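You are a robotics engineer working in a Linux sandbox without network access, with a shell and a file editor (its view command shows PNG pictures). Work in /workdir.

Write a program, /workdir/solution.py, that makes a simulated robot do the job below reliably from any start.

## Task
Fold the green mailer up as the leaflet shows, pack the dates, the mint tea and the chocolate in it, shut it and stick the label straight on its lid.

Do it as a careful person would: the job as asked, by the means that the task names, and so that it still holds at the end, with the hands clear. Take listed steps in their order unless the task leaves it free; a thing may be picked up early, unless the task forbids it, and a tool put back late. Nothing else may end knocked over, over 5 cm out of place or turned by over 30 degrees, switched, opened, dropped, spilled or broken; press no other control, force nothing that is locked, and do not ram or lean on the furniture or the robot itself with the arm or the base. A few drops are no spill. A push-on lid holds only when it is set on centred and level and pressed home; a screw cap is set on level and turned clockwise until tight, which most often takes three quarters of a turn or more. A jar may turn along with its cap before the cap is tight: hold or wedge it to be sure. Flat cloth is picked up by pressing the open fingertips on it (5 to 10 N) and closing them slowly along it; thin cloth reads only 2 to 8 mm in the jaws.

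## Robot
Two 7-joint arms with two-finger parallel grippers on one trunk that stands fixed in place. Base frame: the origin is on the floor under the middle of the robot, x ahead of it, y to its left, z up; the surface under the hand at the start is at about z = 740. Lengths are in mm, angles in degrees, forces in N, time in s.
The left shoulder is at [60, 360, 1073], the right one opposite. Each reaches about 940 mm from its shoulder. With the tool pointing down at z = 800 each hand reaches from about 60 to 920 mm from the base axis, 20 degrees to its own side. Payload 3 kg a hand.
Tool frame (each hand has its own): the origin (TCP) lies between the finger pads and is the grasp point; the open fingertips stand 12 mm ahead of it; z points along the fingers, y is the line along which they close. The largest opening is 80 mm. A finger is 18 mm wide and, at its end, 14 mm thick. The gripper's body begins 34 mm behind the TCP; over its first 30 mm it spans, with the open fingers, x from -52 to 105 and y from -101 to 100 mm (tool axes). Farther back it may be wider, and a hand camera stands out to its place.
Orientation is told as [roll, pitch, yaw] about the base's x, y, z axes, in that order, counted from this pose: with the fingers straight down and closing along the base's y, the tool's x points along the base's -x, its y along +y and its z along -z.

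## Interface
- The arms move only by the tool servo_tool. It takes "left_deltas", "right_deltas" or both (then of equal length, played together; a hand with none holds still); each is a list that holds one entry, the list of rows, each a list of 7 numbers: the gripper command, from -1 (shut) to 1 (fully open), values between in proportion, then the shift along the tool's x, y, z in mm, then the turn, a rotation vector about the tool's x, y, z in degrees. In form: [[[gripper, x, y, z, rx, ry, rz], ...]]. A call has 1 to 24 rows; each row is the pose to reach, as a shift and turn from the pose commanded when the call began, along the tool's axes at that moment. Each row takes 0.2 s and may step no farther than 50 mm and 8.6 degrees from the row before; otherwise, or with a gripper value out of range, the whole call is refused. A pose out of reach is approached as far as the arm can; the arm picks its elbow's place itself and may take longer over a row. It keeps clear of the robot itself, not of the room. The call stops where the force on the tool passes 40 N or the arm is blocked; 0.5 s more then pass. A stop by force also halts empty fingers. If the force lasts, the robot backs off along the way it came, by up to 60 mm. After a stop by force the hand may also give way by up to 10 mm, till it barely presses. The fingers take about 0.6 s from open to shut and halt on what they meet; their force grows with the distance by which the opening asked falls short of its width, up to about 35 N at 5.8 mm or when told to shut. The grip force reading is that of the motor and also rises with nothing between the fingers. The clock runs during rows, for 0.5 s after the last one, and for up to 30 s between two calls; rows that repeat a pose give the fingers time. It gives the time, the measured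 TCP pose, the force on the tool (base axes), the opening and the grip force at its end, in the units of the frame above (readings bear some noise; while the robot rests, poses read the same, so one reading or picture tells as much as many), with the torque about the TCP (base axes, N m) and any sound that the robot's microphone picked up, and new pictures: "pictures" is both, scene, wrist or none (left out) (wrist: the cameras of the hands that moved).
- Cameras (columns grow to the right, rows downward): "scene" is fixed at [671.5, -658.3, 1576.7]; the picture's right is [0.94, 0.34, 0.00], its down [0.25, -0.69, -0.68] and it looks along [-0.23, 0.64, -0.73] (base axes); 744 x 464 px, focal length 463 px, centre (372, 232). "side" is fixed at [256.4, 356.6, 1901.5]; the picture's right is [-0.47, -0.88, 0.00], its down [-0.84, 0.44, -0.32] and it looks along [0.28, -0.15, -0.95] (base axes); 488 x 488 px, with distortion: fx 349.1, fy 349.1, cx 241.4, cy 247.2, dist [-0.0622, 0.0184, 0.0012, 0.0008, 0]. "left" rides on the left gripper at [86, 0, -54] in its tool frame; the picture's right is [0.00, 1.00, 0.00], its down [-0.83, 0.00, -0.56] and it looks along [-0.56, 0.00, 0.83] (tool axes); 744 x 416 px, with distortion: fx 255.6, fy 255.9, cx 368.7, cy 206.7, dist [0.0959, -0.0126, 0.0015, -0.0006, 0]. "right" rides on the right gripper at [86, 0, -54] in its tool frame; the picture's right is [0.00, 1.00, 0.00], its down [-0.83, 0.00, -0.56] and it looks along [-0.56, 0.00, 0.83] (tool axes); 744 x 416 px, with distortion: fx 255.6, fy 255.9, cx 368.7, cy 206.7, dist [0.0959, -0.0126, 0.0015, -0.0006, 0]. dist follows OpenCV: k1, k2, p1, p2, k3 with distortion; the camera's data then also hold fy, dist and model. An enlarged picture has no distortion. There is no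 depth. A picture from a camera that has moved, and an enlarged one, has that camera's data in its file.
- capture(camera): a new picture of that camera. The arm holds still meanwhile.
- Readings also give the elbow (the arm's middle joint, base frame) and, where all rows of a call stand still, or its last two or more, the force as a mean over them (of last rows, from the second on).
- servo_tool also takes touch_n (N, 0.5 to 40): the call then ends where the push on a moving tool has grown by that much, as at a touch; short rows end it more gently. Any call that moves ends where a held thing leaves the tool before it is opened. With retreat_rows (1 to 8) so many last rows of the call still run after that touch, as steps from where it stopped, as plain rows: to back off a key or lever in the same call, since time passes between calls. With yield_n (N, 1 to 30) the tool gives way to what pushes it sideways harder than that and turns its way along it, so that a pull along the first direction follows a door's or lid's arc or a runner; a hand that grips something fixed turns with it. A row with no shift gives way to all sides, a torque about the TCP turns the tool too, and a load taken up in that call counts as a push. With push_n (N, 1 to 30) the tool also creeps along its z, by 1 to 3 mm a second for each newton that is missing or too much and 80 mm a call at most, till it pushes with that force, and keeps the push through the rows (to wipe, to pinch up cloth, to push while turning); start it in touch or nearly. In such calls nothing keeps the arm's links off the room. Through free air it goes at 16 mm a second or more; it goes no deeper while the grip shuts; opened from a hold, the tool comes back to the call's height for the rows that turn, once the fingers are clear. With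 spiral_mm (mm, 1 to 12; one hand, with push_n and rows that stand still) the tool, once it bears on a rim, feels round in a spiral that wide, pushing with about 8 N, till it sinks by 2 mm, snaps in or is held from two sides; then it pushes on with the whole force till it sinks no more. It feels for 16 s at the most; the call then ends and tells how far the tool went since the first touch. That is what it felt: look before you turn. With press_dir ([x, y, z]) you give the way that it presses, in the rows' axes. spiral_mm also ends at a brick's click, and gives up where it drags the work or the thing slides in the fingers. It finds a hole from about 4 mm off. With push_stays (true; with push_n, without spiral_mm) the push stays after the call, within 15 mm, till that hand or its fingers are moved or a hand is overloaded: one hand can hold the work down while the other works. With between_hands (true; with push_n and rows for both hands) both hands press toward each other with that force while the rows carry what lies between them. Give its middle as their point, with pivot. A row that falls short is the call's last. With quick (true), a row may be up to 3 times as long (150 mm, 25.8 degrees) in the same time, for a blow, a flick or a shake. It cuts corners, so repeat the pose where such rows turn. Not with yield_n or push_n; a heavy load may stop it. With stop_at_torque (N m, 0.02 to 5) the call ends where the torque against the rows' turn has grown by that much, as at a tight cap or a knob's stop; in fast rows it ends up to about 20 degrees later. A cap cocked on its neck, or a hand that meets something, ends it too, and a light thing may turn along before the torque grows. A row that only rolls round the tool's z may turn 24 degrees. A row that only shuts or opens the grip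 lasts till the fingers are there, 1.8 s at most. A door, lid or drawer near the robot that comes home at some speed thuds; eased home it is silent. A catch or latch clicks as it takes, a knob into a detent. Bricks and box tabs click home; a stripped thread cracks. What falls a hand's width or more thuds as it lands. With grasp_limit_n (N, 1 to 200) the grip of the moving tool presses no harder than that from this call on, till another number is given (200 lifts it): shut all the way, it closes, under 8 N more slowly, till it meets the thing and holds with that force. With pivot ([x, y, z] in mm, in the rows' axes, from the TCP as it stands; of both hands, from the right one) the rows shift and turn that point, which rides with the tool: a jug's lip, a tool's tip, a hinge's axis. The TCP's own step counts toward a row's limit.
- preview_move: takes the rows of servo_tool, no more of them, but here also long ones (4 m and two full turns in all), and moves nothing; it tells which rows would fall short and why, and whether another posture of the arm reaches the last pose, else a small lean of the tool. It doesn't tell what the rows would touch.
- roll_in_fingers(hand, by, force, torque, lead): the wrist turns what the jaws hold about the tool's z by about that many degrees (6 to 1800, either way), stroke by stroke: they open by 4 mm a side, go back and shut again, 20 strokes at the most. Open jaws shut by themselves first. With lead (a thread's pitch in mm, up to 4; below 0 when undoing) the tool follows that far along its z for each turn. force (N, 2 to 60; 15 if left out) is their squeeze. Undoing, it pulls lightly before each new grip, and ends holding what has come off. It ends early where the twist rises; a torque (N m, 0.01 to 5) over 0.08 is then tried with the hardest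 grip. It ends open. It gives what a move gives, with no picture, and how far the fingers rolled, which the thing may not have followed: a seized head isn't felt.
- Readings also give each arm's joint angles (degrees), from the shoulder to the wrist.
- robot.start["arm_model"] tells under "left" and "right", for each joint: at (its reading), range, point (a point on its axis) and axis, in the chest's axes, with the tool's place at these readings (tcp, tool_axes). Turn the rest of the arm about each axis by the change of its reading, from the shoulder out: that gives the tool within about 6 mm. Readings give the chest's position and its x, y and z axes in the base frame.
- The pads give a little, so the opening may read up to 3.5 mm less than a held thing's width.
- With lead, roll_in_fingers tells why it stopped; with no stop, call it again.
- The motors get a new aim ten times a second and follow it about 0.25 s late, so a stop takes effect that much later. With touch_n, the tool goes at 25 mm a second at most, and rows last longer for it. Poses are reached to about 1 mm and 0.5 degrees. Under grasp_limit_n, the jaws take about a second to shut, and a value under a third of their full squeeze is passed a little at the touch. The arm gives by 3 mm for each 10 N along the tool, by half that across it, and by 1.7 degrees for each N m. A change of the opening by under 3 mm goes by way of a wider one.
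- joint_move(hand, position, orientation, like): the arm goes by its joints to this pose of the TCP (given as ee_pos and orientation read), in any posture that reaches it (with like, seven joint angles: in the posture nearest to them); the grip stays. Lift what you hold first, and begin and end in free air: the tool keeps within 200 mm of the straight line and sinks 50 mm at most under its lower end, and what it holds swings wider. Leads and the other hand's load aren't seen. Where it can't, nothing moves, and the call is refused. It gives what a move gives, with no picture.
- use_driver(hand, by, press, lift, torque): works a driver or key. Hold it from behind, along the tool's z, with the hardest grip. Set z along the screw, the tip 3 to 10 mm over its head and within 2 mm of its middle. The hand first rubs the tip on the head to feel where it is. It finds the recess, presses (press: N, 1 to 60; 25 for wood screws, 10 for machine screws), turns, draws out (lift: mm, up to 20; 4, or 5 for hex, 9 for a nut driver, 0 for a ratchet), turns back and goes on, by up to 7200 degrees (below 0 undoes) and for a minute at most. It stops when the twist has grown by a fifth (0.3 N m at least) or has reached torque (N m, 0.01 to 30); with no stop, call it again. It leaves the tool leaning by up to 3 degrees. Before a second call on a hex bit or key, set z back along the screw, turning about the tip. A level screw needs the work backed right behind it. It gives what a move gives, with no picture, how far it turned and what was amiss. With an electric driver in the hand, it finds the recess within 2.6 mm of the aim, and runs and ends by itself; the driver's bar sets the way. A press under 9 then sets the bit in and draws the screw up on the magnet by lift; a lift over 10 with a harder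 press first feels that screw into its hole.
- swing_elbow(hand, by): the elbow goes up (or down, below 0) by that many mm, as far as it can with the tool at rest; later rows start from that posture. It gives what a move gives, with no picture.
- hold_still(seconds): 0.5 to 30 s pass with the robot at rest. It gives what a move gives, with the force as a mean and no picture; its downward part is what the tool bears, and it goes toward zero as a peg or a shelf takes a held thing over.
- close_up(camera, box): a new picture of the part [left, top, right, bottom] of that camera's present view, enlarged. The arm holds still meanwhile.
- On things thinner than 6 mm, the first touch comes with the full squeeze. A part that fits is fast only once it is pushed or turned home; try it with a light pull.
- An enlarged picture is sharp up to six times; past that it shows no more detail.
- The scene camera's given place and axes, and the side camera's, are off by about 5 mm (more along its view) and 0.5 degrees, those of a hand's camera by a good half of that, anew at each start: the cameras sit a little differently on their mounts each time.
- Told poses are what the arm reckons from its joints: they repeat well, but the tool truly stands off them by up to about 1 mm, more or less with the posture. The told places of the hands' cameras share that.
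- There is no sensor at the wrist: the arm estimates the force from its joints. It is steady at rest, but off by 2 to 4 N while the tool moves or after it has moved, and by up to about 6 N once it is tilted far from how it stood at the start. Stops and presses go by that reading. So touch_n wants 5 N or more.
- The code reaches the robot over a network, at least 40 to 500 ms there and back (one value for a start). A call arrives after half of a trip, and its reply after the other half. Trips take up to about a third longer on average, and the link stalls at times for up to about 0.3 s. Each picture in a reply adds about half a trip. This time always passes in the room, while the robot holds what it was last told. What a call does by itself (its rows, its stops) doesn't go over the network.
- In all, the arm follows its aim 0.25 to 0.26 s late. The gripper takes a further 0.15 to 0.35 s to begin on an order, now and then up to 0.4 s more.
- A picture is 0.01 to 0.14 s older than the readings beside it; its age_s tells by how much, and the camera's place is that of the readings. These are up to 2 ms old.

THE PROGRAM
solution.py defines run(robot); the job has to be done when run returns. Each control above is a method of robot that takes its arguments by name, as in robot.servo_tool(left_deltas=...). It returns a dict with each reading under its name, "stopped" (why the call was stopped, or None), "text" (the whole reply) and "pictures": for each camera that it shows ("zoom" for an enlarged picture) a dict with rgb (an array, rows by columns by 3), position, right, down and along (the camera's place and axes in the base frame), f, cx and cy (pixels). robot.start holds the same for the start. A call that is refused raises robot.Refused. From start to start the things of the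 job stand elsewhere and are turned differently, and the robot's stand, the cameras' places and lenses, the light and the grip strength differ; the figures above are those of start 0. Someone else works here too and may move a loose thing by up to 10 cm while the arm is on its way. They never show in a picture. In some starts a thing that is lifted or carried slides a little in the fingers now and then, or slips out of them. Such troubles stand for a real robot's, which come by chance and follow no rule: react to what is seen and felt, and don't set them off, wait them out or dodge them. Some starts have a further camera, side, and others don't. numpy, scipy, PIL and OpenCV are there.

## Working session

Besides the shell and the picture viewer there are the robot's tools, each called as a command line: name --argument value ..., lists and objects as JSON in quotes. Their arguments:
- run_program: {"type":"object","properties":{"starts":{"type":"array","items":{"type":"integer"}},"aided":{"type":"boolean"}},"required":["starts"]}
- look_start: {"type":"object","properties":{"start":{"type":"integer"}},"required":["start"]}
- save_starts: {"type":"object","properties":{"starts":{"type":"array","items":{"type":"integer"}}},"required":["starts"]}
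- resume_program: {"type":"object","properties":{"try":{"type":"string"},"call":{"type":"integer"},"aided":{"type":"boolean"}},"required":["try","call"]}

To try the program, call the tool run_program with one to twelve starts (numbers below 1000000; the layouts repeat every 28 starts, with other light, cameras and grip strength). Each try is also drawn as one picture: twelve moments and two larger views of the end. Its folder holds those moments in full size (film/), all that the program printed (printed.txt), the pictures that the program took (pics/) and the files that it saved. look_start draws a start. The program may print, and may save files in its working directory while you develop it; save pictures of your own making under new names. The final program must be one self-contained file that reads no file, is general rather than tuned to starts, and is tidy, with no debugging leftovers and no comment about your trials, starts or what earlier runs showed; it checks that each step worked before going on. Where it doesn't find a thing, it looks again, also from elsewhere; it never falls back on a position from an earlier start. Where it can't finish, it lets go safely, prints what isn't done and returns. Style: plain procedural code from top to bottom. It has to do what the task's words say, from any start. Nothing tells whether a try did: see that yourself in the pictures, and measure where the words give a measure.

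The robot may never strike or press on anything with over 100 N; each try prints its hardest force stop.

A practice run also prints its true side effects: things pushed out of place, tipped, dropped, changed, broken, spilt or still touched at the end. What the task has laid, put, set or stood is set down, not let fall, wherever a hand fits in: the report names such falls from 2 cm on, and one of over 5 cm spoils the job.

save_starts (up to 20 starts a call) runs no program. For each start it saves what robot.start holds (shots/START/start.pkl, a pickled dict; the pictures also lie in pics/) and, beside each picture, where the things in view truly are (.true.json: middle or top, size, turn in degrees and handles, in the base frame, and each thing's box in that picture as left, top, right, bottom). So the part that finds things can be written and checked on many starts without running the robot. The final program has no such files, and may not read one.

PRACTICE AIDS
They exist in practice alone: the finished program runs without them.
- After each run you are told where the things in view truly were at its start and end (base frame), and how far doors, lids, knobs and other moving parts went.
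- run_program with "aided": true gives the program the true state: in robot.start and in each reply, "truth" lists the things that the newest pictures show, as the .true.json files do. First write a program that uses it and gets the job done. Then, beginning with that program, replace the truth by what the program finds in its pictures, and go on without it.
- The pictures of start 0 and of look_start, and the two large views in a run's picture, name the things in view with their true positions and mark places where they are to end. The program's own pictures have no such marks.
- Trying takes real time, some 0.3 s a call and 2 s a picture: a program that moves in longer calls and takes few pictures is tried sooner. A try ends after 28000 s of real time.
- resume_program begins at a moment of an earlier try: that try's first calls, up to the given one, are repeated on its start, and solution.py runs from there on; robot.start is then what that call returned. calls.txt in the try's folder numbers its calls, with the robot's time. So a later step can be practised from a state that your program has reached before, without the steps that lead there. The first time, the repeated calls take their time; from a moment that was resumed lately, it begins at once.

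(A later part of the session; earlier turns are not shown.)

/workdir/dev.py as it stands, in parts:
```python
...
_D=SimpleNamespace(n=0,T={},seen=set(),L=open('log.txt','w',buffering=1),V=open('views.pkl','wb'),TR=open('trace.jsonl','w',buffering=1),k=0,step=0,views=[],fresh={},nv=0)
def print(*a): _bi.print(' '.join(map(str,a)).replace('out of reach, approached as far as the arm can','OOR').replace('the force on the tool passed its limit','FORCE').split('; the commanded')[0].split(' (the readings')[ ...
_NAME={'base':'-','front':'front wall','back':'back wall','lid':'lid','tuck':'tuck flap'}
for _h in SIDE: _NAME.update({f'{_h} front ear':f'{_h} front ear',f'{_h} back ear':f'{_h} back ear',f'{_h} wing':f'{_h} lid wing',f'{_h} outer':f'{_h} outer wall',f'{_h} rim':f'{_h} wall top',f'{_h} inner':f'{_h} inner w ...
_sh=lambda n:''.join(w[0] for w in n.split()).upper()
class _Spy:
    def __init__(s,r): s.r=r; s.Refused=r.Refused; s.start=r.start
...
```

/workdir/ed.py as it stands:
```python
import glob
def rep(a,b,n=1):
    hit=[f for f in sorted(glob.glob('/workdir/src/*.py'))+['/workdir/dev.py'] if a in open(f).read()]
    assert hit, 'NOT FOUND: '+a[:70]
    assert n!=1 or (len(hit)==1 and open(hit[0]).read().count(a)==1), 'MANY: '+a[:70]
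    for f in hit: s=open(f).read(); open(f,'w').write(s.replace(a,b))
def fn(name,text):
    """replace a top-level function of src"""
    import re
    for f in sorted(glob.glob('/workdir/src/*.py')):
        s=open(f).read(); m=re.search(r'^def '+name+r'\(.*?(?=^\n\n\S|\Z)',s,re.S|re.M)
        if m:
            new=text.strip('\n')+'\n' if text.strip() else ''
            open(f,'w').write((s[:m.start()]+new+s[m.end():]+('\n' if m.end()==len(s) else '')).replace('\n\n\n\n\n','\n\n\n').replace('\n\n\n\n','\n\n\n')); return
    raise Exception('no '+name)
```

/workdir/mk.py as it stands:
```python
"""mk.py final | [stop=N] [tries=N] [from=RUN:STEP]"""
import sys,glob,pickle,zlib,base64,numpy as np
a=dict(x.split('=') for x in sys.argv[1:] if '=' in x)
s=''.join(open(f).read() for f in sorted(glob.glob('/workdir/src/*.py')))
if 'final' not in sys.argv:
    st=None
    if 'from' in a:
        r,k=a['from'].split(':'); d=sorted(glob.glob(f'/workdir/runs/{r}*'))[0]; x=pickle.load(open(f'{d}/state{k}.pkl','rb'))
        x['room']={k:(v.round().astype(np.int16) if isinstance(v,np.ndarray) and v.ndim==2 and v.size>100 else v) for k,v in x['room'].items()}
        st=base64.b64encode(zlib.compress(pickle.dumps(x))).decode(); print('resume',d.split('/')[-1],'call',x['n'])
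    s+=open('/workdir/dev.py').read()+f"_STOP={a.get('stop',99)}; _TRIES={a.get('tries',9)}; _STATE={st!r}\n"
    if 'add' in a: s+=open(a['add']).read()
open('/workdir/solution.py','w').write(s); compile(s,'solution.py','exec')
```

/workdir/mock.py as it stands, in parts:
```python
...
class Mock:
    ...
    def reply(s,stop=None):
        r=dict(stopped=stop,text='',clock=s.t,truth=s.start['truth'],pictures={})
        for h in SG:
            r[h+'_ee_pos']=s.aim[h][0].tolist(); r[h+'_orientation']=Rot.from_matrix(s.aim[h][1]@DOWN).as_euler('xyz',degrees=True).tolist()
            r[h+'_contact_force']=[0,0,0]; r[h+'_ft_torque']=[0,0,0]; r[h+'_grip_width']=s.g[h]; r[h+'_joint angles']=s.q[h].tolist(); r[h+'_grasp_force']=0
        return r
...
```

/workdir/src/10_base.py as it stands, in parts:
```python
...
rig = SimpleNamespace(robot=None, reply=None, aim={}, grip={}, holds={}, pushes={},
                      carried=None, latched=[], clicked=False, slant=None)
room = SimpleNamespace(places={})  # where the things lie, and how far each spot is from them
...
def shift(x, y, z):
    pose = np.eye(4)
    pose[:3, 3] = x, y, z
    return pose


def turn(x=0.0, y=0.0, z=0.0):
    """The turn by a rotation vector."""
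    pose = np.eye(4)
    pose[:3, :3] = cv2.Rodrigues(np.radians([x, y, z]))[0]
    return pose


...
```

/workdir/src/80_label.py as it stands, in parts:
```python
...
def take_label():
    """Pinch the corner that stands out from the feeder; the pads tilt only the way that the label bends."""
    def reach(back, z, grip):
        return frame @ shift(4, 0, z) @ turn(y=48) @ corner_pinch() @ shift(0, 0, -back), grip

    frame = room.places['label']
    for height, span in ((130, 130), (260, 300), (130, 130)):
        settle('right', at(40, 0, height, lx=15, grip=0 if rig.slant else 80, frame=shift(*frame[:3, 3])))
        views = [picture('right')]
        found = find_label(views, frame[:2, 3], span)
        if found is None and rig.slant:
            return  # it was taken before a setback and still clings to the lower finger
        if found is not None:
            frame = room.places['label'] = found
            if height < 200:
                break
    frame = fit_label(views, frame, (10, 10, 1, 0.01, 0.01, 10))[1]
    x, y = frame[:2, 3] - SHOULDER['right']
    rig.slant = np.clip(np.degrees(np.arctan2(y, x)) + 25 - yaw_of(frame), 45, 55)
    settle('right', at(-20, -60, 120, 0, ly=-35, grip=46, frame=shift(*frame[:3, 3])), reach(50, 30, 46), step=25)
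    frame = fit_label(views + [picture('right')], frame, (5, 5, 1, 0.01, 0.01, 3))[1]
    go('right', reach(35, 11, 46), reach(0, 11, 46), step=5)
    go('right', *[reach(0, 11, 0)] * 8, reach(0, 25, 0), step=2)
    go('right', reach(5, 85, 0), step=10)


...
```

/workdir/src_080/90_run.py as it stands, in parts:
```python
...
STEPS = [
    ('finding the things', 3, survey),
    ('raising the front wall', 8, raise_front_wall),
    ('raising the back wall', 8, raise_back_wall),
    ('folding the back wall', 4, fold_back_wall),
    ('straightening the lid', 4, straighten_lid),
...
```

run_program --starts '[18,14,102614]' --aided true

```text
start 18: the program ran to its end; ended at 46 s after 28 calls; force stops 0; side effects: parcel label is still touched; picture: runs/085_start18/film.png
truly, at the start (base frame, mm): green mailer middle [475.0, 122.0, 741.0], turned -63.0 degrees; dates middle [484.0, 504.0, 757.0], turned 66.0 degrees; green mailer inside top [479.0, 124.0, 743.0], turned -63.0 degrees; mint tea middle [562.0, 469.0, 757.0], turned 66.0 degrees; chocolate middle [639.0, 434.0, 757.0], turned 66.0 degrees; label middle [528.0, -293.0, 815.0], turned -127.0 degrees; green mailer right back ear middle [608.0, 53.0, 741.0], turned to 0.0 degrees (shut 90.0, open 0.0); green mailer right outer wall middle [539.0, -2.0, 741.0], turned to -0.0 degrees (shut 90.0, open 0.0); green mailer right wall top middle [558.0, -38.0, 741.0], turned to 0.0 degrees (shut 90.0, open 0.0); green mailer left inner wall middle [374.0, 316.0, 741.0], turned to 0.0 degrees (shut 90.0, open 0.0); green mailer right lid wing middle [684.0, 96.0, 741.0], turned to 0.0 degrees (shut 90.0, open 0.0); green mailer right inner wall middle [576.0, -72.0, 741.0],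 turned to 0.0 degrees (shut 90.0, open 0.0); green mailer left wall top middle [392.0, 282.0, 741.0], turned to -0.0 degrees (shut 90.0, open 0.0); green mailer back wall middle [553.0, 163.0, 741.0], turned to -0.0 degrees (shut 90.0, open 0.0); green mailer left outer wall middle [411.0, 247.0, 741.0], turned to -0.0 degrees (shut 90.0, open 0.0); green mailer right front ear middle [455.0, -27.0, 741.0], turned to -0.0 degrees (shut 90.0, open 0.0)
truly, at the end (base frame, mm): green mailer middle [475.0, 122.0, 741.0], turned -63.0 degrees; dates middle [484.0, 504.0, 757.0], turned 66.0 degrees; green mailer inside top [479.0, 124.0, 743.0], turned -63.0 degrees; mint tea middle [562.0, 469.0, 757.0], turned 66.0 degrees; chocolate middle [639.0, 434.0, 757.0], turned 66.0 degrees; label middle [520.0, -292.0, 882.0], turned -126.0 degrees; label feeder middle [566.0, -322.0, 777.0], turned -127.0 degrees; green mailer left outer wall middle [411.0, 247.0, 741.0], turned to -0.0 degrees (shut 90.0, open 0.0); green mailer left wall top middle [392.0, 282.0, 741.0], turned to -0.0 degrees (shut 90.0, open 0.0); green mailer left back ear middle [495.0, 271.0, 741.0], turned to 0.0 degrees (shut 90.0, open 0.0); green mailer left front ear middle [342.0, 191.0, 741.0], turned to -0.0 degrees (shut 90.0, open 0.0); green mailer left inner wall middle [374.0, 316.0, 741.0], turned to 0.0 degrees (shut 90.0, open 0.0); green mailer back wall middle [553.0, 163.0, 741.0], turned to -0.0 degrees (shut 90.0, open 0.0); green mailer front wall middle [397.0, 82.0, 741.0], turned to -0.0 degrees (shut 90.0, open 0.0); green mailer left lid wing middle [574.0, 308.0, 741.0], turned to 0.0 degrees (shut 90.0, open 0.0); green mailer lid middle [630.0, 202.0, 741.0], turned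 to -0.0 degrees (shut 90.0, open 0.0)
truly, parts that move: green mailer right back ear turns from 90 (shut) to 0 (open) degrees: 0 at the start, 0 to 0 on the way, 0 at the end; green mailer right outer wall turns from 90 (shut) to 0 (open) degrees: -0 at the start, -0 to -0 on the way, -0 at the end; green mailer right wall top turns from 90 (shut) to 0 (open) degrees: 0 at the start, 0 to 0 on the way, 0 at the end; green mailer left inner wall turns from 90 (shut) to 0 (open) degrees: 0 at the start, 0 to 0 on the way, 0 at the end; green mailer right lid wing turns from 90 (shut) to 0 (open) degrees: 0 at the start, 0 to 0 on the way, 0 at the end; green mailer right inner wall turns from 90 (shut) to 0 (open) degrees: 0 at the start, 0 to 0 on the way, 0 at the end; green mailer left wall top turns from 90 (shut) to 0 (open) degrees: -0 at the start, -0 to -0 on the way, -0 at the end; green mailer back wall turns from 90 (shut) to 0 (open) degrees: -0 at the start, -0 to -0 on the way, -0 at the end

start 14: the program ran to its end; ended at 41 s after 28 calls; force stops 0; side effects: parcel label is still touched; picture: runs/085_start14/film.png
truly, at the start (base frame, mm): green mailer middle [539.0, -32.0, 741.0], turned -76.0 degrees; dates middle [529.0, 437.0, 757.0], turned 36.0 degrees; green mailer inside top [543.0, -31.0, 743.0], turned -76.0 degrees; mint tea middle [579.0, 369.0, 757.0], turned 36.0 degrees; chocolate middle [630.0, 300.0, 757.0], turned 36.0 degrees; label middle [573.0, -436.0, 815.0], turned -73.0 degrees; beige work board middle [579.0, 369.0, 744.0], turned 36.0 degrees; green mailer left inner wall middle [485.0, 180.0, 741.0], turned to 0.0 degrees (shut 90.0, open 0.0); green mailer left wall top middle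 [494.0, 142.0, 741.0], turned to 0.0 degrees (shut 90.0, open 0.0); green mailer left back ear middle [592.0, 108.0, 741.0], turned to 0.0 degrees (shut 90.0, open 0.0); green mailer left outer wall middle [504.0, 103.0, 741.0], turned to -0.0 degrees (shut 90.0, open 0.0); green mailer left lid wing middle [677.0, 126.0, 741.0], turned to 0.0 degrees (shut 90.0, open 0.0); green mailer right back ear middle [653.0, -130.0, 741.0], turned to 0.0 degrees (shut 90.0, open 0.0); green mailer right outer wall middle [574.0, -168.0, 741.0], turned to -0.0 degrees (shut 90.0, open 0.0); green mailer right wall top middle [584.0, -206.0, 741.0], turned to 0.0 degrees (shut 90.0, open 0.0); green mailer right inner wall middle [593.0, -244.0, 741.0], turned to 0.0 degrees (shut 90.0, open 0.0)
truly, at the end (base frame, mm): green mailer middle [539.0, -32.0, 741.0], turned -76.0 degrees; dates middle [529.0, 437.0, 757.0], turned 36.0 degrees; green mailer inside top [543.0, -31.0, 743.0], turned -76.0 degrees; mint tea middle [579.0, 369.0, 757.0], turned 36.0 degrees; chocolate middle [630.0, 300.0, 757.0], turned 36.0 degrees; label middle [568.0, -443.0, 882.0], turned -71.0 degrees; label feeder middle [619.0, -422.0, 777.0], turned -73.0 degrees; green mailer left wall top middle [494.0, 142.0, 741.0], turned to 0.0 degrees (shut 90.0, open 0.0); green mailer left outer wall middle [504.0, 103.0, 741.0], turned to -0.0 degrees (shut 90.0, open 0.0); green mailer left inner wall middle [485.0, 180.0, 741.0], turned to 0.0 degrees (shut 90.0, open 0.0); green mailer left back ear middle [592.0, 108.0, 741.0], turned to 0.0 degrees (shut 90.0, open 0.0); green mailer left front ear middle [425.0, 65.0, 741.0], turned to -0.0 degrees (shut 90.0, open 0.0); prayer mat middle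 [670.0, -645.0, 742.0], its own corners [[492.0, -527.0, 741.0], [492.0, -766.0, 741.0], [849.0, -769.0, 741.0], [849.0, -521.0, 741.0]], 100% lying open; green mailer left lid wing middle [677.0, 126.0, 741.0], turned to 0.0 degrees (shut 90.0, open 0.0); green mailer back wall middle [624.0, -10.0, 741.0], turned to -0.0 degrees (shut 90.0, open 0.0); green mailer front wall middle [454.0, -54.0, 741.0], turned to -0.0 degrees (shut 90.0, open 0.0)
truly, parts that move: green mailer left inner wall turns from 90 (shut) to 0 (open) degrees: 0 at the start, 0 to 0 on the way, 0 at the end; green mailer left wall top turns from 90 (shut) to 0 (open) degrees: 0 at the start, 0 to 0 on the way, 0 at the end; green mailer left back ear turns from 90 (shut) to 0 (open) degrees: 0 at the start, 0 to 0 on the way, 0 at the end; green mailer left outer wall turns from 90 (shut) to 0 (open) degrees: -0 at the start, -0 to -0 on the way, -0 at the end; green mailer left lid wing turns from 90 (shut) to 0 (open) degrees: 0 at the start, 0 to 0 on the way, 0 at the end; green mailer right back ear turns from 90 (shut) to 0 (open) degrees: 0 at the start, 0 to 0 on the way, 0 at the end; green mailer right outer wall turns from 90 (shut) to 0 (open) degrees: -0 at the start, -0 to -0 on the way, -0 at the end; green mailer right wall top turns from 90 (shut) to 0 (open) degrees: 0 at the start, 0 to 0 on the way, 0 at the end

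start 102614: the program ran to its end; ended at 49 s after 28 calls; force stops 0; side effects: parcel label is still touched; picture: runs/085_start102614/film.png
truly, at the start (base frame, mm): green mailer middle [608.0, -91.0, 741.0], turned -107.0 degrees; dates middle [492.0, 386.0, 757.0], turned 58.0 degrees; green mailer inside top [612.0, -92.0, 743.0], turned -107.0 degrees; mint tea middle [564.0, 342.0, 757.0], turned 58.0 degrees; chocolate middle [636.0, 297.0, 757.0], turned 58.0 degrees; label middle [527.0, -460.0, 815.0], turned -69.0 degrees; beige work board middle [564.0, 342.0, 744.0], turned 58.0 degrees; green mailer right back ear middle [654.0, -234.0, 741.0], turned to 0.0 degrees (shut 90.0, open 0.0); green mailer right outer wall middle [567.0, -225.0, 741.0], turned to -0.0 degrees (shut 90.0, open 0.0); green mailer right wall top middle [555.0, -263.0, 741.0], turned to 0.0 degrees (shut 90.0, open 0.0); green mailer right inner wall middle [543.0, -300.0, 741.0], turned to 0.0 degrees (shut 90.0, open 0.0); green mailer right lid wing middle [739.0, -256.0, 741.0], turned to 0.0 degrees (shut 90.0, open 0.0); label feeder middle [572.0, -443.0, 777.0], turned -69.0 degrees; green mailer right front ear middle [489.0, -183.0, 741.0], turned to -0.0 degrees (shut 90.0, open 0.0); green mailer back wall middle [693.0, -117.0, 741.0], turned to -0.0 degrees (shut 90.0, open 0.0); green mailer lid middle [775.0, -143.0, 741.0], turned to -0.0 degrees (shut 90.0, open 0.0)
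truly, at the end (base frame, mm): green mailer middle [608.0, -91.0, 741.0], turned -107.0 degrees; dates middle [492.0, 386.0, 757.0], turned 58.0 degrees; green mailer inside top [612.0, -92.0, 743.0], turned -107.0 degrees; mint tea middle [564.0, 342.0, 757.0], turned 58.0 degrees; chocolate middle [636.0, 297.0, 757.0], turned 58.0 degrees; label middle [523.0, -466.0, 882.0], turned -68.0 degrees; label feeder middle [571.0, -443.0, 777.0], turned -70.0 degrees; green mailer left front ear middle [562.0, 52.0, 741.0], turned to -0.0 degrees (shut 90.0, open 0.0); prayer mat middle [620.0, -645.0, 742.0], its own corners [[442.0, -527.0, 741.0], [442.0, -766.0, 741.0], [799.0, -768.0, 741.0], [799.0, -521.0, 741.0]], 100% lying open; green mailer left wall top middle [662.0, 80.0, 741.0], turned to 0.0 degrees (shut 90.0, open 0.0); green mailer left outer wall middle [650.0, 42.0, 741.0], turned to -0.0 degrees (shut 90.0, open 0.0); green mailer left inner wall middle [674.0, 118.0, 741.0], turned to 0.0 degrees (shut 90.0, open 0.0); green mailer front wall middle [525.0, -65.0, 741.0], turned to 0.0 degrees (shut 90.0, open 0.0); green mailer right inner wall middle [543.0, -300.0, 741.0], turned to 0.0 degrees (shut 90.0, open 0.0); green mailer right wall top middle [555.0, -263.0, 741.0], turned to 0.0 degrees (shut 90.0, open 0.0); green mailer left back ear middle [728.0, 0.0, 741.0], turned to 0.0 degrees (shut 90.0, open 0.0)
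truly, parts that move: green mailer right back ear turns from 90 (shut) to 0 (open) degrees: 0 at the start, 0 to 0 on the way, 0 at the end; green mailer right outer wall turns from 90 (shut) to 0 (open) degrees: -0 at the start, -0 to -0 on the way, -0 at the end; green mailer right wall top turns from 90 (shut) to 0 (open) degrees: 0 at the start, 0 to 0 on the way, 0 at the end; green mailer right inner wall turns from 90 (shut) to 0 (open) degrees: 0 at the start, 0 to 0 on the way, 0 at the end; green mailer right lid wing turns from 90 (shut) to 0 (open) degrees: 0 at the start, 0 to 0 on the way, 0 at the end; green mailer right front ear turns from 90 (shut) to 0 (open) degrees: -0 at the start, -0 to -0 on the way, -0 at the end; green mailer back wall turns from 90 (shut) to 0 (open) degrees: -0 at the start, -0 to -0 on the way, -0 at the end; green mailer lid turns from 90 (shut) to 0 (open) degrees: -0 at the start, -0 to -0 on the way, -0 at the end
```

```bash
cd /workdir; grep -h "LAB\|Setb\|!" runs/085_*/log.txt | sed 's/\.0//g;s/, /,/g' | cut -c1-170
```

```text
  LAB 45 w 45.9 0 F [0,-1.3,2.8] [1,7,46] [527,-460,815] 0 -69 [815,816]
  LAB shut w 0.4 43.2 F [-2.6,-1.3,2.6] [7,15,42] [527,-458,824] 0 -69 [815,833]
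  LAB +8 w 0.4 42.9 F [4.1,0.4,-12.1] [6,14,42] [530,-457,828] 2 -69 [818,838]
  LAB 45 w 0.4 43.2 F [0.1,-0.2,1.5] [2,9,46] [529,-459,831] 21 -70 [815,848]
  LAB 45 w 0.4 43.1 F [0,-1,1.3] [-3,-2,48] [523,-466,882] 53 -68 [853,912]
  LAB 45 w 46 0.1 F [0.7,-1.3,0.3] [1,7,46] [573,-436,815] 0 -73 [815,816]
  LAB shut w 0.4 20.7 F [-4.3,-1.2,1.6] [6,15,42] [573,-435,824] 0 -73 [815,833]
  LAB +8 w 0.4 21 F [4.6,1.8,-12] [6,14,42] [575,-433,828] 2 -73 [818,838]
  LAB 45 w 0.2 20.6 F [-2.3,-0.5,-0.9] [2,10,46] [575,-435,831] 21 -74 [815,847]
  LAB 45 w 0.2 20.9 F [-0.8,-1,0.3] [-3,-2,48] [568,-443,882] 53 -71 [853,911]
  LAB 55 w 46 0.1 F [0.6,-2,-0.7] [-5,7,45] [528,-293,815] 0 -127 [815,816]
  LAB shut w 0.4 41.4 F [-1.2,-0.4,-1.2] [0,16,43] [531,-293,825] 2 -127 [815,834]
  LAB +8 w 0.4 42 F [1.1,-1.1,-1.7] [-2,13,44] [531,-294,829] 14 -128 [815,842]
  LAB 55 w 0.4 42.4 F [0.9,-1.5,-1.4] [-4,11,46] [531,-294,832] 21 -128 [815,848]
  LAB 55 w 0.4 41.8 F [0.9,-1.9,-1.5] [-8,-3,46] [520,-292,882] 54 -126 [853,911]
```

```bash
cd /workdir && cat > x/lb3.py <<'E'
_go=go
def go(hand,*way,**o):
    if len(way)==9:
        _go(hand,*way[:8],**o); P=rig.aim[hand]; R=room.places['label'][:3,:3]; out=[]
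        for z in range(0,24,2):
            _go(hand,(shift(*R@[z*_D.var,0,z])@P,0),wait=0); rig.robot.capture(camera='right'); t=_D.fresh.get('label') or {}
            out.append(f"{z}:{np.round(rig.reply['right_contact_force']@R).astype(int)[[0,2]].tolist()}t{t.get('tilt')}{[round(v-815) for v in t.get('foot_top_z',[])]}")
        for i in(0,6): print(f'LAB {_D.var}',*out[i:i+6])
        return
    _go(hand,*way,**o)
STEPS[1:]=[('pinch',1,lambda a:take_label())]
_run2=run
def run(robot):
    _D.var={5549:0,4570:.5,4852:-.7}[round(robot.start['left_ee_pos'][0]*10)]; _run2(robot)
E
python3 mk.py add=x/lb3.py
```

```text
(no output)
```

run_program --starts '[14,2,6]' --aided true

```text
start 14: the program ran to its end; ended at 49 s after 45 calls; force stops 0; side effects: parcel label is still touched; picture: runs/086_start14/film.png
truly, at the start (base frame, mm): green mailer middle [539.0, -32.0, 741.0], turned -76.0 degrees; dates middle [529.0, 437.0, 757.0], turned 36.0 degrees; green mailer inside top [543.0, -31.0, 743.0], turned -76.0 degrees; mint tea middle [579.0, 369.0, 757.0], turned 36.0 degrees; chocolate middle [630.0, 300.0, 757.0], turned 36.0 degrees; label middle [573.0, -436.0, 815.0], turned -73.0 degrees; beige work board middle [579.0, 369.0, 744.0], turned 36.0 degrees; green mailer left inner wall middle [485.0, 180.0, 741.0], turned to 0.0 degrees (shut 90.0, open 0.0); green mailer left wall top middle [494.0, 142.0, 741.0], turned to 0.0 degrees (shut 90.0, open 0.0); green mailer left back ear middle [592.0, 108.0, 741.0], turned to 0.0 degrees (shut 90.0, open 0.0); green mailer left outer wall middle [504.0, 103.0, 741.0], turned to -0.0 degrees (shut 90.0, open 0.0); green mailer left lid wing middle [677.0, 126.0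, 741.0], turned to 0.0 degrees (shut 90.0, open 0.0); green mailer right back ear middle [653.0, -130.0, 741.0], turned to 0.0 degrees (shut 90.0, open 0.0); green mailer right outer wall middle [574.0, -168.0, 741.0], turned to -0.0 degrees (shut 90.0, open 0.0); green mailer right wall top middle [584.0, -206.0, 741.0], turned to 0.0 degrees (shut 90.0, open 0.0); green mailer right inner wall middle [593.0, -244.0, 741.0], turned to 0.0 degrees (shut 90.0, open 0.0)
truly, at the end (base frame, mm): green mailer middle [539.0, -32.0, 741.0], turned -76.0 degrees; dates middle [529.0, 437.0, 757.0], turned 36.0 degrees; green mailer inside top [543.0, -31.0, 743.0], turned -76.0 degrees; mint tea middle [579.0, 369.0, 757.0], turned 36.0 degrees; chocolate middle [630.0, 300.0, 757.0], turned 36.0 degrees; label middle [566.0, -442.0, 883.0], turned -72.0 degrees; label feeder middle [619.0, -422.0, 777.0], turned -73.0 degrees; green mailer left wall top middle [494.0, 142.0, 741.0], turned to 0.0 degrees (shut 90.0, open 0.0); green mailer left outer wall middle [504.0, 103.0, 741.0], turned to -0.0 degrees (shut 90.0, open 0.0); green mailer left inner wall middle [485.0, 180.0, 741.0], turned to 0.0 degrees (shut 90.0, open 0.0); green mailer left back ear middle [592.0, 108.0, 741.0], turned to 0.0 degrees (shut 90.0, open 0.0); green mailer left front ear middle [425.0, 65.0, 741.0], turned to -0.0 degrees (shut 90.0, open 0.0); prayer mat middle [670.0, -645.0, 742.0], its own corners [[492.0, -527.0, 741.0], [492.0, -766.0, 741.0], [849.0, -769.0, 741.0], [849.0, -521.0, 741.0]], 100% lying open; green mailer left lid wing middle [677.0, 126.0, 741.0], turned to 0.0 degrees (shut 90.0, open 0.0); green mailer back wall middle [624.0, -10.0, 741.0], turned to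 -0.0 degrees (shut 90.0, open 0.0); green mailer front wall middle [454.0, -54.0, 741.0], turned to -0.0 degrees (shut 90.0, open 0.0)
truly, parts that move: green mailer left inner wall turns from 90 (shut) to 0 (open) degrees: 0 at the start, 0 to 0 on the way, 0 at the end; green mailer left wall top turns from 90 (shut) to 0 (open) degrees: 0 at the start, 0 to 0 on the way, 0 at the end; green mailer left back ear turns from 90 (shut) to 0 (open) degrees: 0 at the start, 0 to 0 on the way, 0 at the end; green mailer left outer wall turns from 90 (shut) to 0 (open) degrees: -0 at the start, -0 to -0 on the way, -0 at the end; green mailer left lid wing turns from 90 (shut) to 0 (open) degrees: 0 at the start, 0 to 0 on the way, 0 at the end; green mailer right back ear turns from 90 (shut) to 0 (open) degrees: 0 at the start, 0 to 0 on the way, 0 at the end; green mailer right outer wall turns from 90 (shut) to 0 (open) degrees: -0 at the start, -0 to -0 on the way, -0 at the end; green mailer right wall top turns from 90 (shut) to 0 (open) degrees: 0 at the start, 0 to 0 on the way, 0 at the end

start 2: the program ran to its end; ended at 58 s after 45 calls; force stops 0; side effects: parcel label is still touched; picture: runs/086_start2/film.png
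truly, at the start (base frame, mm): green mailer middle [564.0, 95.0, 741.0], turned -60.0 degrees; dates middle [707.0, 394.0, 757.0], turned -106.0 degrees; green mailer inside top [568.0, 97.0, 743.0], turned -60.0 degrees; mint tea middle [626.0, 418.0, 757.0], turned -106.0 degrees; chocolate middle [544.0, 443.0, 757.0], turned -106.0 degrees; label middle [609.0, -311.0, 815.0], turned -73.0 degrees; green mailer right front ear middle [551.0, -55.0, 741.0], turned to -0.0 degrees (shut 90.0, open 0.0); green mailer right outer wall middle [634.0, -26.0, 741.0], turned to -0.0 degrees (shut 90.0, open 0.0); green mailer front wall middle [488.0, 51.0, 741.0], turned to -0.0 degrees (shut 90.0, open 0.0); green mailer right wall top middle [654.0, -61.0, 741.0], turned to 0.0 degrees (shut 90.0, open 0.0); green mailer right inner wall middle [674.0, -95.0, 741.0], turned to 0.0 degrees (shut 90.0, open 0.0); green mailer right back ear middle [701.0, 32.0, 741.0], turned to 0.0 degrees (shut 90.0, open 0.0); green mailer left inner wall middle [455.0, 284.0, 741.0], turned to 0.0 degrees (shut 90.0, open 0.0); green mailer back wall middle [641.0, 139.0, 741.0], turned to -0.0 degrees (shut 90.0, open 0.0); green mailer left wall top middle [475.0, 251.0, 741.0], turned to 0.0 degrees (shut 90.0, open 0.0); green mailer left front ear middle [428.0, 158.0, 741.0], turned to -0.0 degrees (shut 90.0, open 0.0)
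truly, at the end (base frame, mm): green mailer middle [564.0, 95.0, 741.0], turned -60.0 degrees; dates middle [707.0, 394.0, 757.0], turned -106.0 degrees; green mailer inside top [568.0, 97.0, 743.0], turned -60.0 degrees; mint tea middle [626.0, 418.0, 757.0], turned -106.0 degrees; chocolate middle [544.0, 443.0, 757.0], turned -106.0 degrees; label middle [606.0, -315.0, 879.0], turned -71.0 degrees; label feeder middle [660.0, -299.0, 777.0], turned -70.0 degrees; green mailer left outer wall middle [494.0, 216.0, 741.0], turned to -0.0 degrees (shut 90.0, open 0.0); green mailer left wall top middle [475.0, 251.0, 741.0], turned to 0.0 degrees (shut 90.0, open 0.0); green mailer left back ear middle [578.0, 244.0, 741.0], turned to 0.0 degrees (shut 90.0, open 0.0); green mailer left front ear middle [428.0, 158.0, 741.0], turned to -0.0 degrees (shut 90.0, open 0.0); green mailer left inner wall middle [455.0, 284.0, 741.0], turned to 0.0 degrees (shut 90.0, open 0.0); green mailer back wall middle [641.0, 139.0, 741.0], turned to -0.0 degrees (shut 90.0, open 0.0); green mailer front wall middle [488.0, 51.0, 741.0], turned to -0.0 degrees (shut 90.0, open 0.0); green mailer left lid wing middle [655.0, 284.0, 741.0], turned to 0.0 degrees (shut 90.0, open 0.0); prayer mat middle [670.0, -545.0, 742.0], its own corners [[492.0, -427.0, 741.0], [492.0, -666.0, 741.0], [849.0, -669.0, 741.0], [849.0, -421.0, 741.0]], 100% lying open
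truly, parts that move: green mailer right front ear turns from 90 (shut) to 0 (open) degrees: -0 at the start, -0 to -0 on the way, -0 at the end; green mailer right outer wall turns from 90 (shut) to 0 (open) degrees: -0 at the start, -0 to -0 on the way, -0 at the end; green mailer front wall turns from 90 (shut) to 0 (open) degrees: -0 at the start, -0 to -0 on the way, -0 at the end; green mailer right wall top turns from 90 (shut) to 0 (open) degrees: 0 at the start, 0 to 0 on the way, 0 at the end; green mailer right inner wall turns from 90 (shut) to 0 (open) degrees: 0 at the start, 0 to 0 on the way, 0 at the end; green mailer right back ear turns from 90 (shut) to 0 (open) degrees: 0 at the start, 0 to 0 on the way, 0 at the end; green mailer left inner wall turns from 90 (shut) to 0 (open) degrees: 0 at the start, 0 to 0 on the way, 0 at the end; green mailer back wall turns from 90 (shut) to 0 (open) degrees: -0 at the start, -0 to -0 on the way, -0 at the end

start 6: the program ran to its end; ended at 52 s after 45 calls; force stops 0; side effects: parcel label is still touched; picture: runs/086_start6/film.png
truly, at the start (base frame, mm): green mailer middle [390.0, 9.0, 741.0], turned -77.0 degrees; dates middle [599.0, 433.0, 757.0], turned -7.0 degrees; green mailer inside top [394.0, 10.0, 743.0], turned -77.0 degrees; mint tea middle [589.0, 349.0, 757.0], turned -7.0 degrees; chocolate middle [579.0, 265.0, 757.0], turned -7.0 degrees; label middle [490.0, -306.0, 815.0], turned -82.0 degrees; beige work board middle [589.0, 349.0, 744.0], turned -7.0 degrees; green mailer left lid wing middle [533.0, 164.0, 741.0], turned to 0.0 degrees (shut 90.0, open 0.0); green mailer left inner wall middle [342.0, 222.0, 741.0], turned to 0.0 degrees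 (shut 90.0, open 0.0); green mailer left back ear middle [447.0, 148.0, 741.0], turned to 0.0 degrees (shut 90.0, open 0.0); green mailer left wall top middle [350.0, 184.0, 741.0], turned to 0.0 degrees (shut 90.0, open 0.0); green mailer right outer wall middle [422.0, -127.0, 741.0], turned to -0.0 degrees (shut 90.0, open 0.0); green mailer left outer wall middle [359.0, 146.0, 741.0], turned to -0.0 degrees (shut 90.0, open 0.0); green mailer back wall middle [476.0, 29.0, 741.0], turned to -0.0 degrees (shut 90.0, open 0.0); green mailer right back ear middle [502.0, -91.0, 741.0], turned to 0.0 degrees (shut 90.0, open 0.0); green mailer front wall middle [305.0, -10.0, 741.0], turned to -0.0 degrees (shut 90.0, open 0.0)
truly, at the end (base frame, mm): green mailer middle [390.0, 9.0, 741.0], turned -77.0 degrees; dates middle [599.0, 433.0, 757.0], turned -7.0 degrees; green mailer inside top [394.0, 10.0, 743.0], turned -77.0 degrees; mint tea middle [589.0, 349.0, 757.0], turned -7.0 degrees; chocolate middle [579.0, 265.0, 757.0], turned -7.0 degrees; label middle [485.0, -312.0, 881.0], turned -81.0 degrees; label feeder middle [535.0, -300.0, 777.0], turned -82.0 degrees; green mailer left back ear middle [447.0, 148.0, 741.0], turned to 0.0 degrees (shut 90.0, open 0.0); green mailer left outer wall middle [359.0, 146.0, 741.0], turned to -0.0 degrees (shut 90.0, open 0.0); green mailer left wall top middle [350.0, 184.0, 741.0], turned to 0.0 degrees (shut 90.0, open 0.0); green mailer right inner wall middle [439.0, -204.0, 741.0], turned to 0.0 degrees (shut 90.0, open 0.0); green mailer left lid wing middle [533.0, 164.0, 741.0], turned to 0.0 degrees (shut 90.0, open 0.0); green mailer left inner wall middle [342.0, 222.0, 741.0], turned to 0.0 degrees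 (shut 90.0, open 0.0); green mailer back wall middle [476.0, 29.0, 741.0], turned to -0.0 degrees (shut 90.0, open 0.0); green mailer right wall top middle [430.0, -166.0, 741.0], turned to 0.0 degrees (shut 90.0, open 0.0); green mailer left front ear middle [279.0, 109.0, 741.0], turned to -0.0 degrees (shut 90.0, open 0.0)
truly, parts that move: green mailer left lid wing turns from 90 (shut) to 0 (open) degrees: 0 at the start, 0 to 0 on the way, 0 at the end; green mailer left inner wall turns from 90 (shut) to 0 (open) degrees: 0 at the start, 0 to 0 on the way, 0 at the end; green mailer left back ear turns from 90 (shut) to 0 (open) degrees: 0 at the start, 0 to 0 on the way, 0 at the end; green mailer left wall top turns from 90 (shut) to 0 (open) degrees: 0 at the start, 0 to 0 on the way, 0 at the end; green mailer right outer wall turns from 90 (shut) to 0 (open) degrees: -0 at the start, -0 to -0 on the way, -0 at the end; green mailer left outer wall turns from 90 (shut) to 0 (open) degrees: -0 at the start, -0 to -0 on the way, -0 at the end; green mailer back wall turns from 90 (shut) to 0 (open) degrees: -0 at the start, -0 to -0 on the way, -0 at the end; green mailer right back ear turns from 90 (shut) to 0 (open) degrees: 0 at the start, 0 to 0 on the way, 0 at the end
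```

```bash
cd /workdir; grep -h "LAB\|Setb\|!" runs/086_*/log.txt | sed 's/\.0//g;s/, /,/g' | cut -c1-200
```

```text
LAB 0 0:[-4,2]t2[0,20] 2:[-2,-1]t8[0,22] 4:[-3,-1]t12[0,24] 6:[-1,0]t12[0,25] 8:[-1,0]t15[0,28] 10:[-1,2]t17[0,30]
LAB 0 12:[-1,-1]t19[0,32] 14:[-1,1]t22[0,34] 16:[-1,-1]t24[0,35] 18:[-3,-1]t27[0,37] 20:[-3,0]t29[0,39] 22:[0,1]t32[0,41]
LAB 0.5 0:[-6,5]t0[0,18] 2:[-6,3]t0[0,18] 4:[-8,-1]t0[0,18] 6:[-7,-5]t0[1,19] 8:[-8,-4]t1[2,21] 10:[-6,-6]t2[3,23]
LAB 0.5 12:[-6,-6]t3[4,25] 14:[-6,-5]t4[5,27] 16:[-5,-6]t5[6,29] 18:[-3,-7]t6[8,31] 20:[-2,-7]t7[9,33] 22:[-2,-8]t8[10,35]
LAB -0.7 0:[-6,7]t0[0,18] 2:[-1,-3]t0[0,18] 4:[3,-9]t0[0,19] 6:[5,-10]t1[1,21] 8:[0,4]t12[0,25] 10:[1,4]t15[0,28]
LAB -0.7 12:[1,4]t17[0,30] 14:[2,4]t20[0,32] 16:[1,4]t22[0,34] 18:[2,5]t24[0,36] 20:[1,5]t27[0,37] 22:[-1,5]t29[0,40]
```

```bash
cd /workdir && python3 - <<'E'
exec(open('ed.py').read())
rep("frame @ shift(4, 0, z) @ turn(y=48)","frame @ shift(5.5, 0, z) @ turn(y=48)")
rep("grip=46, frame=shift(*frame[:3, 3])), reach(50, 30, 46)","grip=50, frame=shift(*frame[:3, 3])), reach(50, 30, 50)")
rep("""reach(35, 11, 46), reach(0, 11, 46), step=5)
    go('right', *[reach(0, 11, 0)] * 8,""","""reach(35, 12, 50), reach(0, 12, 50), step=5)
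    go('right', *[reach(0, 12, 0)] * 8,""")
E
sed -i 's/\[z\*_D.var,0,z\]/[-z,0,z*_D.var]/;s/{5549:0,4570:.5,4852:-.7}/{5549:0,4570:.3,4852:.6}/' x/lb3.py; python3 mk.py add=x/lb3.py
```

```text
(no output)
```

run_program --starts '[14,2,6]' --aided true

```text
start 14: the program ran to its end; ended at 50 s after 45 calls; force stops 0; side effects: parcel label is still touched; picture: runs/087_start14/film.png
truly, at the start (base frame, mm): green mailer middle [539.0, -32.0, 741.0], turned -76.0 degrees; dates middle [529.0, 437.0, 757.0], turned 36.0 degrees; green mailer inside top [543.0, -31.0, 743.0], turned -76.0 degrees; mint tea middle [579.0, 369.0, 757.0], turned 36.0 degrees; chocolate middle [630.0, 300.0, 757.0], turned 36.0 degrees; label middle [573.0, -436.0, 815.0], turned -73.0 degrees; beige work board middle [579.0, 369.0, 744.0], turned 36.0 degrees; green mailer left inner wall middle [485.0, 180.0, 741.0], turned to 0.0 degrees (shut 90.0, open 0.0); green mailer left wall top middle [494.0, 142.0, 741.0], turned to 0.0 degrees (shut 90.0, open 0.0); green mailer left back ear middle [592.0, 108.0, 741.0], turned to 0.0 degrees (shut 90.0, open 0.0); green mailer left outer wall middle [504.0, 103.0, 741.0], turned to -0.0 degrees (shut 90.0, open 0.0); green mailer left lid wing middle [677.0, 126.0, 741.0], turned to 0.0 degrees (shut 90.0, open 0.0); green mailer right back ear middle [653.0, -130.0, 741.0], turned to 0.0 degrees (shut 90.0, open 0.0); green mailer right outer wall middle [574.0, -168.0, 741.0], turned to -0.0 degrees (shut 90.0, open 0.0); green mailer right wall top middle [584.0, -206.0, 741.0], turned to 0.0 degrees (shut 90.0, open 0.0); green mailer right inner wall middle [593.0, -244.0, 741.0], turned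 to 0.0 degrees (shut 90.0, open 0.0)
truly, at the end (base frame, mm): green mailer middle [539.0, -32.0, 741.0], turned -76.0 degrees; dates middle [529.0, 437.0, 757.0], turned 36.0 degrees; green mailer inside top [543.0, -31.0, 743.0], turned -76.0 degrees; mint tea middle [579.0, 369.0, 757.0], turned 36.0 degrees; chocolate middle [630.0, 300.0, 757.0], turned 36.0 degrees; label middle [569.0, -442.0, 882.0], turned -72.0 degrees; label feeder middle [616.0, -423.0, 777.0], turned -74.0 degrees; green mailer left wall top middle [494.0, 142.0, 741.0], turned to 0.0 degrees (shut 90.0, open 0.0); green mailer left outer wall middle [504.0, 103.0, 741.0], turned to -0.0 degrees (shut 90.0, open 0.0); green mailer left inner wall middle [485.0, 180.0, 741.0], turned to 0.0 degrees (shut 90.0, open 0.0); green mailer left back ear middle [592.0, 108.0, 741.0], turned to 0.0 degrees (shut 90.0, open 0.0); green mailer left front ear middle [425.0, 65.0, 741.0], turned to -0.0 degrees (shut 90.0, open 0.0); prayer mat middle [670.0, -645.0, 742.0], its own corners [[492.0, -527.0, 741.0], [492.0, -766.0, 741.0], [849.0, -769.0, 741.0], [849.0, -521.0, 741.0]], 100% lying open; green mailer left lid wing middle [677.0, 126.0, 741.0], turned to 0.0 degrees (shut 90.0, open 0.0); green mailer back wall middle [624.0, -10.0, 741.0], turned to -0.0 degrees (shut 90.0, open 0.0); green mailer front wall middle [454.0, -54.0, 741.0], turned to -0.0 degrees (shut 90.0, open 0.0)
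truly, parts that move: green mailer left inner wall turns from 90 (shut) to 0 (open) degrees: 0 at the start, 0 to 0 on the way, 0 at the end; green mailer left wall top turns from 90 (shut) to 0 (open) degrees: 0 at the start, 0 to 0 on the way, 0 at the end; green mailer left back ear turns from 90 (shut) to 0 (open) degrees: 0 at the start, 0 to 0 on the way, 0 at the end; green mailer left outer wall turns from 90 (shut) to 0 (open) degrees: -0 at the start, -0 to -0 on the way, -0 at the end; green mailer left lid wing turns from 90 (shut) to 0 (open) degrees: 0 at the start, 0 to 0 on the way, 0 at the end; green mailer right back ear turns from 90 (shut) to 0 (open) degrees: 0 at the start, 0 to 0 on the way, 0 at the end; green mailer right outer wall turns from 90 (shut) to 0 (open) degrees: -0 at the start, -0 to -0 on the way, -0 at the end; green mailer right wall top turns from 90 (shut) to 0 (open) degrees: 0 at the start, 0 to 0 on the way, 0 at the end

start 2: the program ran to its end; ended at 60 s after 45 calls; force stops 0; side effects: parcel label is still touched; picture: runs/087_start2/film.png
truly, at the start (base frame, mm): green mailer middle [564.0, 95.0, 741.0], turned -60.0 degrees; dates middle [707.0, 394.0, 757.0], turned -106.0 degrees; green mailer inside top [568.0, 97.0, 743.0], turned -60.0 degrees; mint tea middle [626.0, 418.0, 757.0], turned -106.0 degrees; chocolate middle [544.0, 443.0, 757.0], turned -106.0 degrees; label middle [609.0, -311.0, 815.0], turned -73.0 degrees; green mailer right front ear middle [551.0, -55.0, 741.0], turned to -0.0 degrees (shut 90.0, open 0.0); green mailer right outer wall middle [634.0, -26.0, 741.0], turned to -0.0 degrees (shut 90.0, open 0.0); green mailer front wall middle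 [488.0, 51.0, 741.0], turned to -0.0 degrees (shut 90.0, open 0.0); green mailer right wall top middle [654.0, -61.0, 741.0], turned to 0.0 degrees (shut 90.0, open 0.0); green mailer right inner wall middle [674.0, -95.0, 741.0], turned to 0.0 degrees (shut 90.0, open 0.0); green mailer right back ear middle [701.0, 32.0, 741.0], turned to 0.0 degrees (shut 90.0, open 0.0); green mailer left inner wall middle [455.0, 284.0, 741.0], turned to 0.0 degrees (shut 90.0, open 0.0); green mailer back wall middle [641.0, 139.0, 741.0], turned to -0.0 degrees (shut 90.0, open 0.0); green mailer left wall top middle [475.0, 251.0, 741.0], turned to 0.0 degrees (shut 90.0, open 0.0); green mailer left front ear middle [428.0, 158.0, 741.0], turned to -0.0 degrees (shut 90.0, open 0.0)
truly, at the end (base frame, mm): green mailer middle [564.0, 95.0, 741.0], turned -60.0 degrees; dates middle [707.0, 394.0, 757.0], turned -106.0 degrees; green mailer inside top [568.0, 97.0, 743.0], turned -60.0 degrees; mint tea middle [626.0, 418.0, 757.0], turned -106.0 degrees; chocolate middle [544.0, 443.0, 757.0], turned -106.0 degrees; label middle [608.0, -315.0, 877.0], turned -72.0 degrees; label feeder middle [652.0, -299.0, 777.0], turned -74.0 degrees; green mailer left outer wall middle [494.0, 216.0, 741.0], turned to -0.0 degrees (shut 90.0, open 0.0); green mailer left wall top middle [475.0, 251.0, 741.0], turned to 0.0 degrees (shut 90.0, open 0.0); green mailer left back ear middle [578.0, 244.0, 741.0], turned to 0.0 degrees (shut 90.0, open 0.0); green mailer left front ear middle [428.0, 158.0, 741.0], turned to -0.0 degrees (shut 90.0, open 0.0); green mailer left inner wall middle [455.0, 284.0, 741.0], turned to 0.0 degrees (shut 90.0, open 0.0); green mailer back wall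 middle [641.0, 139.0, 741.0], turned to -0.0 degrees (shut 90.0, open 0.0); green mailer front wall middle [488.0, 51.0, 741.0], turned to -0.0 degrees (shut 90.0, open 0.0); green mailer left lid wing middle [655.0, 284.0, 741.0], turned to 0.0 degrees (shut 90.0, open 0.0); prayer mat middle [670.0, -545.0, 742.0], its own corners [[492.0, -427.0, 741.0], [492.0, -666.0, 741.0], [849.0, -669.0, 741.0], [849.0, -421.0, 741.0]], 100% lying open
truly, parts that move: green mailer right front ear turns from 90 (shut) to 0 (open) degrees: -0 at the start, -0 to -0 on the way, -0 at the end; green mailer right outer wall turns from 90 (shut) to 0 (open) degrees: -0 at the start, -0 to -0 on the way, -0 at the end; green mailer front wall turns from 90 (shut) to 0 (open) degrees: -0 at the start, -0 to -0 on the way, -0 at the end; green mailer right wall top turns from 90 (shut) to 0 (open) degrees: 0 at the start, 0 to 0 on the way, 0 at the end; green mailer right inner wall turns from 90 (shut) to 0 (open) degrees: 0 at the start, 0 to 0 on the way, 0 at the end; green mailer right back ear turns from 90 (shut) to 0 (open) degrees: 0 at the start, 0 to 0 on the way, 0 at the end; green mailer left inner wall turns from 90 (shut) to 0 (open) degrees: 0 at the start, 0 to 0 on the way, 0 at the end; green mailer back wall turns from 90 (shut) to 0 (open) degrees: -0 at the start, -0 to -0 on the way, -0 at the end

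start 6: the program ran to its end; ended at 52 s after 45 calls; force stops 0; side effects: parcel label is still touched; picture: runs/087_start6/film.png
truly, at the start (base frame, mm): green mailer middle [390.0, 9.0, 741.0], turned -77.0 degrees; dates middle [599.0, 433.0, 757.0], turned -7.0 degrees; green mailer inside top [394.0, 10.0, 743.0], turned -77.0 degrees; mint tea middle [589.0, 349.0, 757.0], turned -7.0 degrees; chocolate middle [579.0, 265.0, 757.0], turned -7.0 degrees; label middle [490.0, -306.0, 815.0], turned -82.0 degrees; beige work board middle [589.0, 349.0, 744.0], turned -7.0 degrees; green mailer left lid wing middle [533.0, 164.0, 741.0], turned to 0.0 degrees (shut 90.0, open 0.0); green mailer left inner wall middle [342.0, 222.0, 741.0], turned to 0.0 degrees (shut 90.0, open 0.0); green mailer left back ear middle [447.0, 148.0, 741.0], turned to 0.0 degrees (shut 90.0, open 0.0); green mailer left wall top middle [350.0, 184.0, 741.0], turned to 0.0 degrees (shut 90.0, open 0.0); green mailer right outer wall middle [422.0, -127.0, 741.0], turned to -0.0 degrees (shut 90.0, open 0.0); green mailer left outer wall middle [359.0, 146.0, 741.0], turned to -0.0 degrees (shut 90.0, open 0.0); green mailer back wall middle [476.0, 29.0, 741.0], turned to -0.0 degrees (shut 90.0, open 0.0); green mailer right back ear middle [502.0, -91.0, 741.0], turned to 0.0 degrees (shut 90.0, open 0.0); green mailer front wall middle [305.0, -10.0, 741.0], turned to -0.0 degrees (shut 90.0, open 0.0)
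truly, at the end (base frame, mm): green mailer middle [390.0, 9.0, 741.0], turned -77.0 degrees; dates middle [599.0, 433.0, 757.0], turned -7.0 degrees; green mailer inside top [394.0, 10.0, 743.0], turned -77.0 degrees; mint tea middle [589.0, 349.0, 757.0], turned -7.0 degrees; chocolate middle [579.0, 265.0, 757.0], turned -7.0 degrees; label middle [486.0, -313.0, 881.0], turned -80.0 degrees; label feeder middle [517.0, -304.0, 777.0], turned -82.0 degrees; green mailer left back ear middle [447.0, 148.0, 741.0], turned to 0.0 degrees (shut 90.0, open 0.0); green mailer left outer wall middle [359.0, 146.0, 741.0], turned to -0.0 degrees (shut 90.0, open 0.0); green mailer left wall top middle [350.0, 184.0, 741.0], turned to 0.0 degrees (shut 90.0, open 0.0); green mailer right inner wall middle [439.0, -204.0, 741.0], turned to 0.0 degrees (shut 90.0, open 0.0); green mailer left lid wing middle [533.0, 164.0, 741.0], turned to 0.0 degrees (shut 90.0, open 0.0); green mailer left inner wall middle [342.0, 222.0, 741.0], turned to 0.0 degrees (shut 90.0, open 0.0); green mailer back wall middle [476.0, 29.0, 741.0], turned to -0.0 degrees (shut 90.0, open 0.0); green mailer right wall top middle [430.0, -166.0, 741.0], turned to 0.0 degrees (shut 90.0, open 0.0); green mailer left front ear middle [279.0, 109.0, 741.0], turned to -0.0 degrees (shut 90.0, open 0.0)
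truly, parts that move: green mailer left lid wing turns from 90 (shut) to 0 (open) degrees: 0 at the start, 0 to 0 on the way, 0 at the end; green mailer left inner wall turns from 90 (shut) to 0 (open) degrees: 0 at the start, 0 to 0 on the way, 0 at the end; green mailer left back ear turns from 90 (shut) to 0 (open) degrees: 0 at the start, 0 to 0 on the way, 0 at the end; green mailer left wall top turns from 90 (shut) to 0 (open) degrees: 0 at the start, 0 to 0 on the way, 0 at the end; green mailer right outer wall turns from 90 (shut) to 0 (open) degrees: -0 at the start, -0 to -0 on the way, -0 at the end; green mailer left outer wall turns from 90 (shut) to 0 (open) degrees: -0 at the start, -0 to -0 on the way, -0 at the end; green mailer back wall turns from 90 (shut) to 0 (open) degrees: -0 at the start, -0 to -0 on the way, -0 at the end; green mailer right back ear turns from 90 (shut) to 0 (open) degrees: 0 at the start, 0 to 0 on the way, 0 at the end
```

```bash
cd /workdir; grep -h "LAB\|Setb\|!" runs/087_*/log.txt | sed 's/\.0//g;s/, /,/g' | cut -c1-200
```

```text
LAB 0 0:[-4,1]t0[0,19] 2:[-2,-2]t0[0,19] 4:[1,0]t0[0,18] 6:[9,-1]t0[0,18] 8:[10,1]t0[0,18] 10:[10,0]t0[0,18]
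LAB 0 12:[-1,1]t3[0,19] 14:[0,0]t4[0,20] 16:[-2,0]t4[0,20] 18:[-2,0]t4[0,20] 20:[-1,1]t4[0,20] 22:[-1,1]t4[0,20]
LAB 0.3 0:[-11,9]t0[0,18] 2:[-6,6]t0[0,18] 4:[2,2]t0[0,18] 6:[1,1]t0[0,18] 8:[7,-1]t0[0,18] 10:[10,-4]t0[0,18]
LAB 0.3 12:[10,-5]t0[0,18] 14:[11,-7]t0[0,18] 16:[-1,3]t5[0,20] 18:[-1,3]t7[0,21] 20:[0,2]t7[0,21] 22:[0,2]t8[0,22]
LAB 0.6 0:[-5,4]t0[0,18] 2:[0,-3]t0[0,19] 4:[4,-6]t1[1,19] 6:[6,-6]t1[1,20] 8:[7,-10]t1[2,21] 10:[5,-9]t2[3,22]
LAB 0.6 12:[5,-10]t2[3,23] 14:[5,-10]t3[4,24] 16:[5,-10]t4[4,26] 18:[5,-10]t4[5,27] 20:[4,-10]t5[6,28] 22:[0,4]t20[0,32]
```

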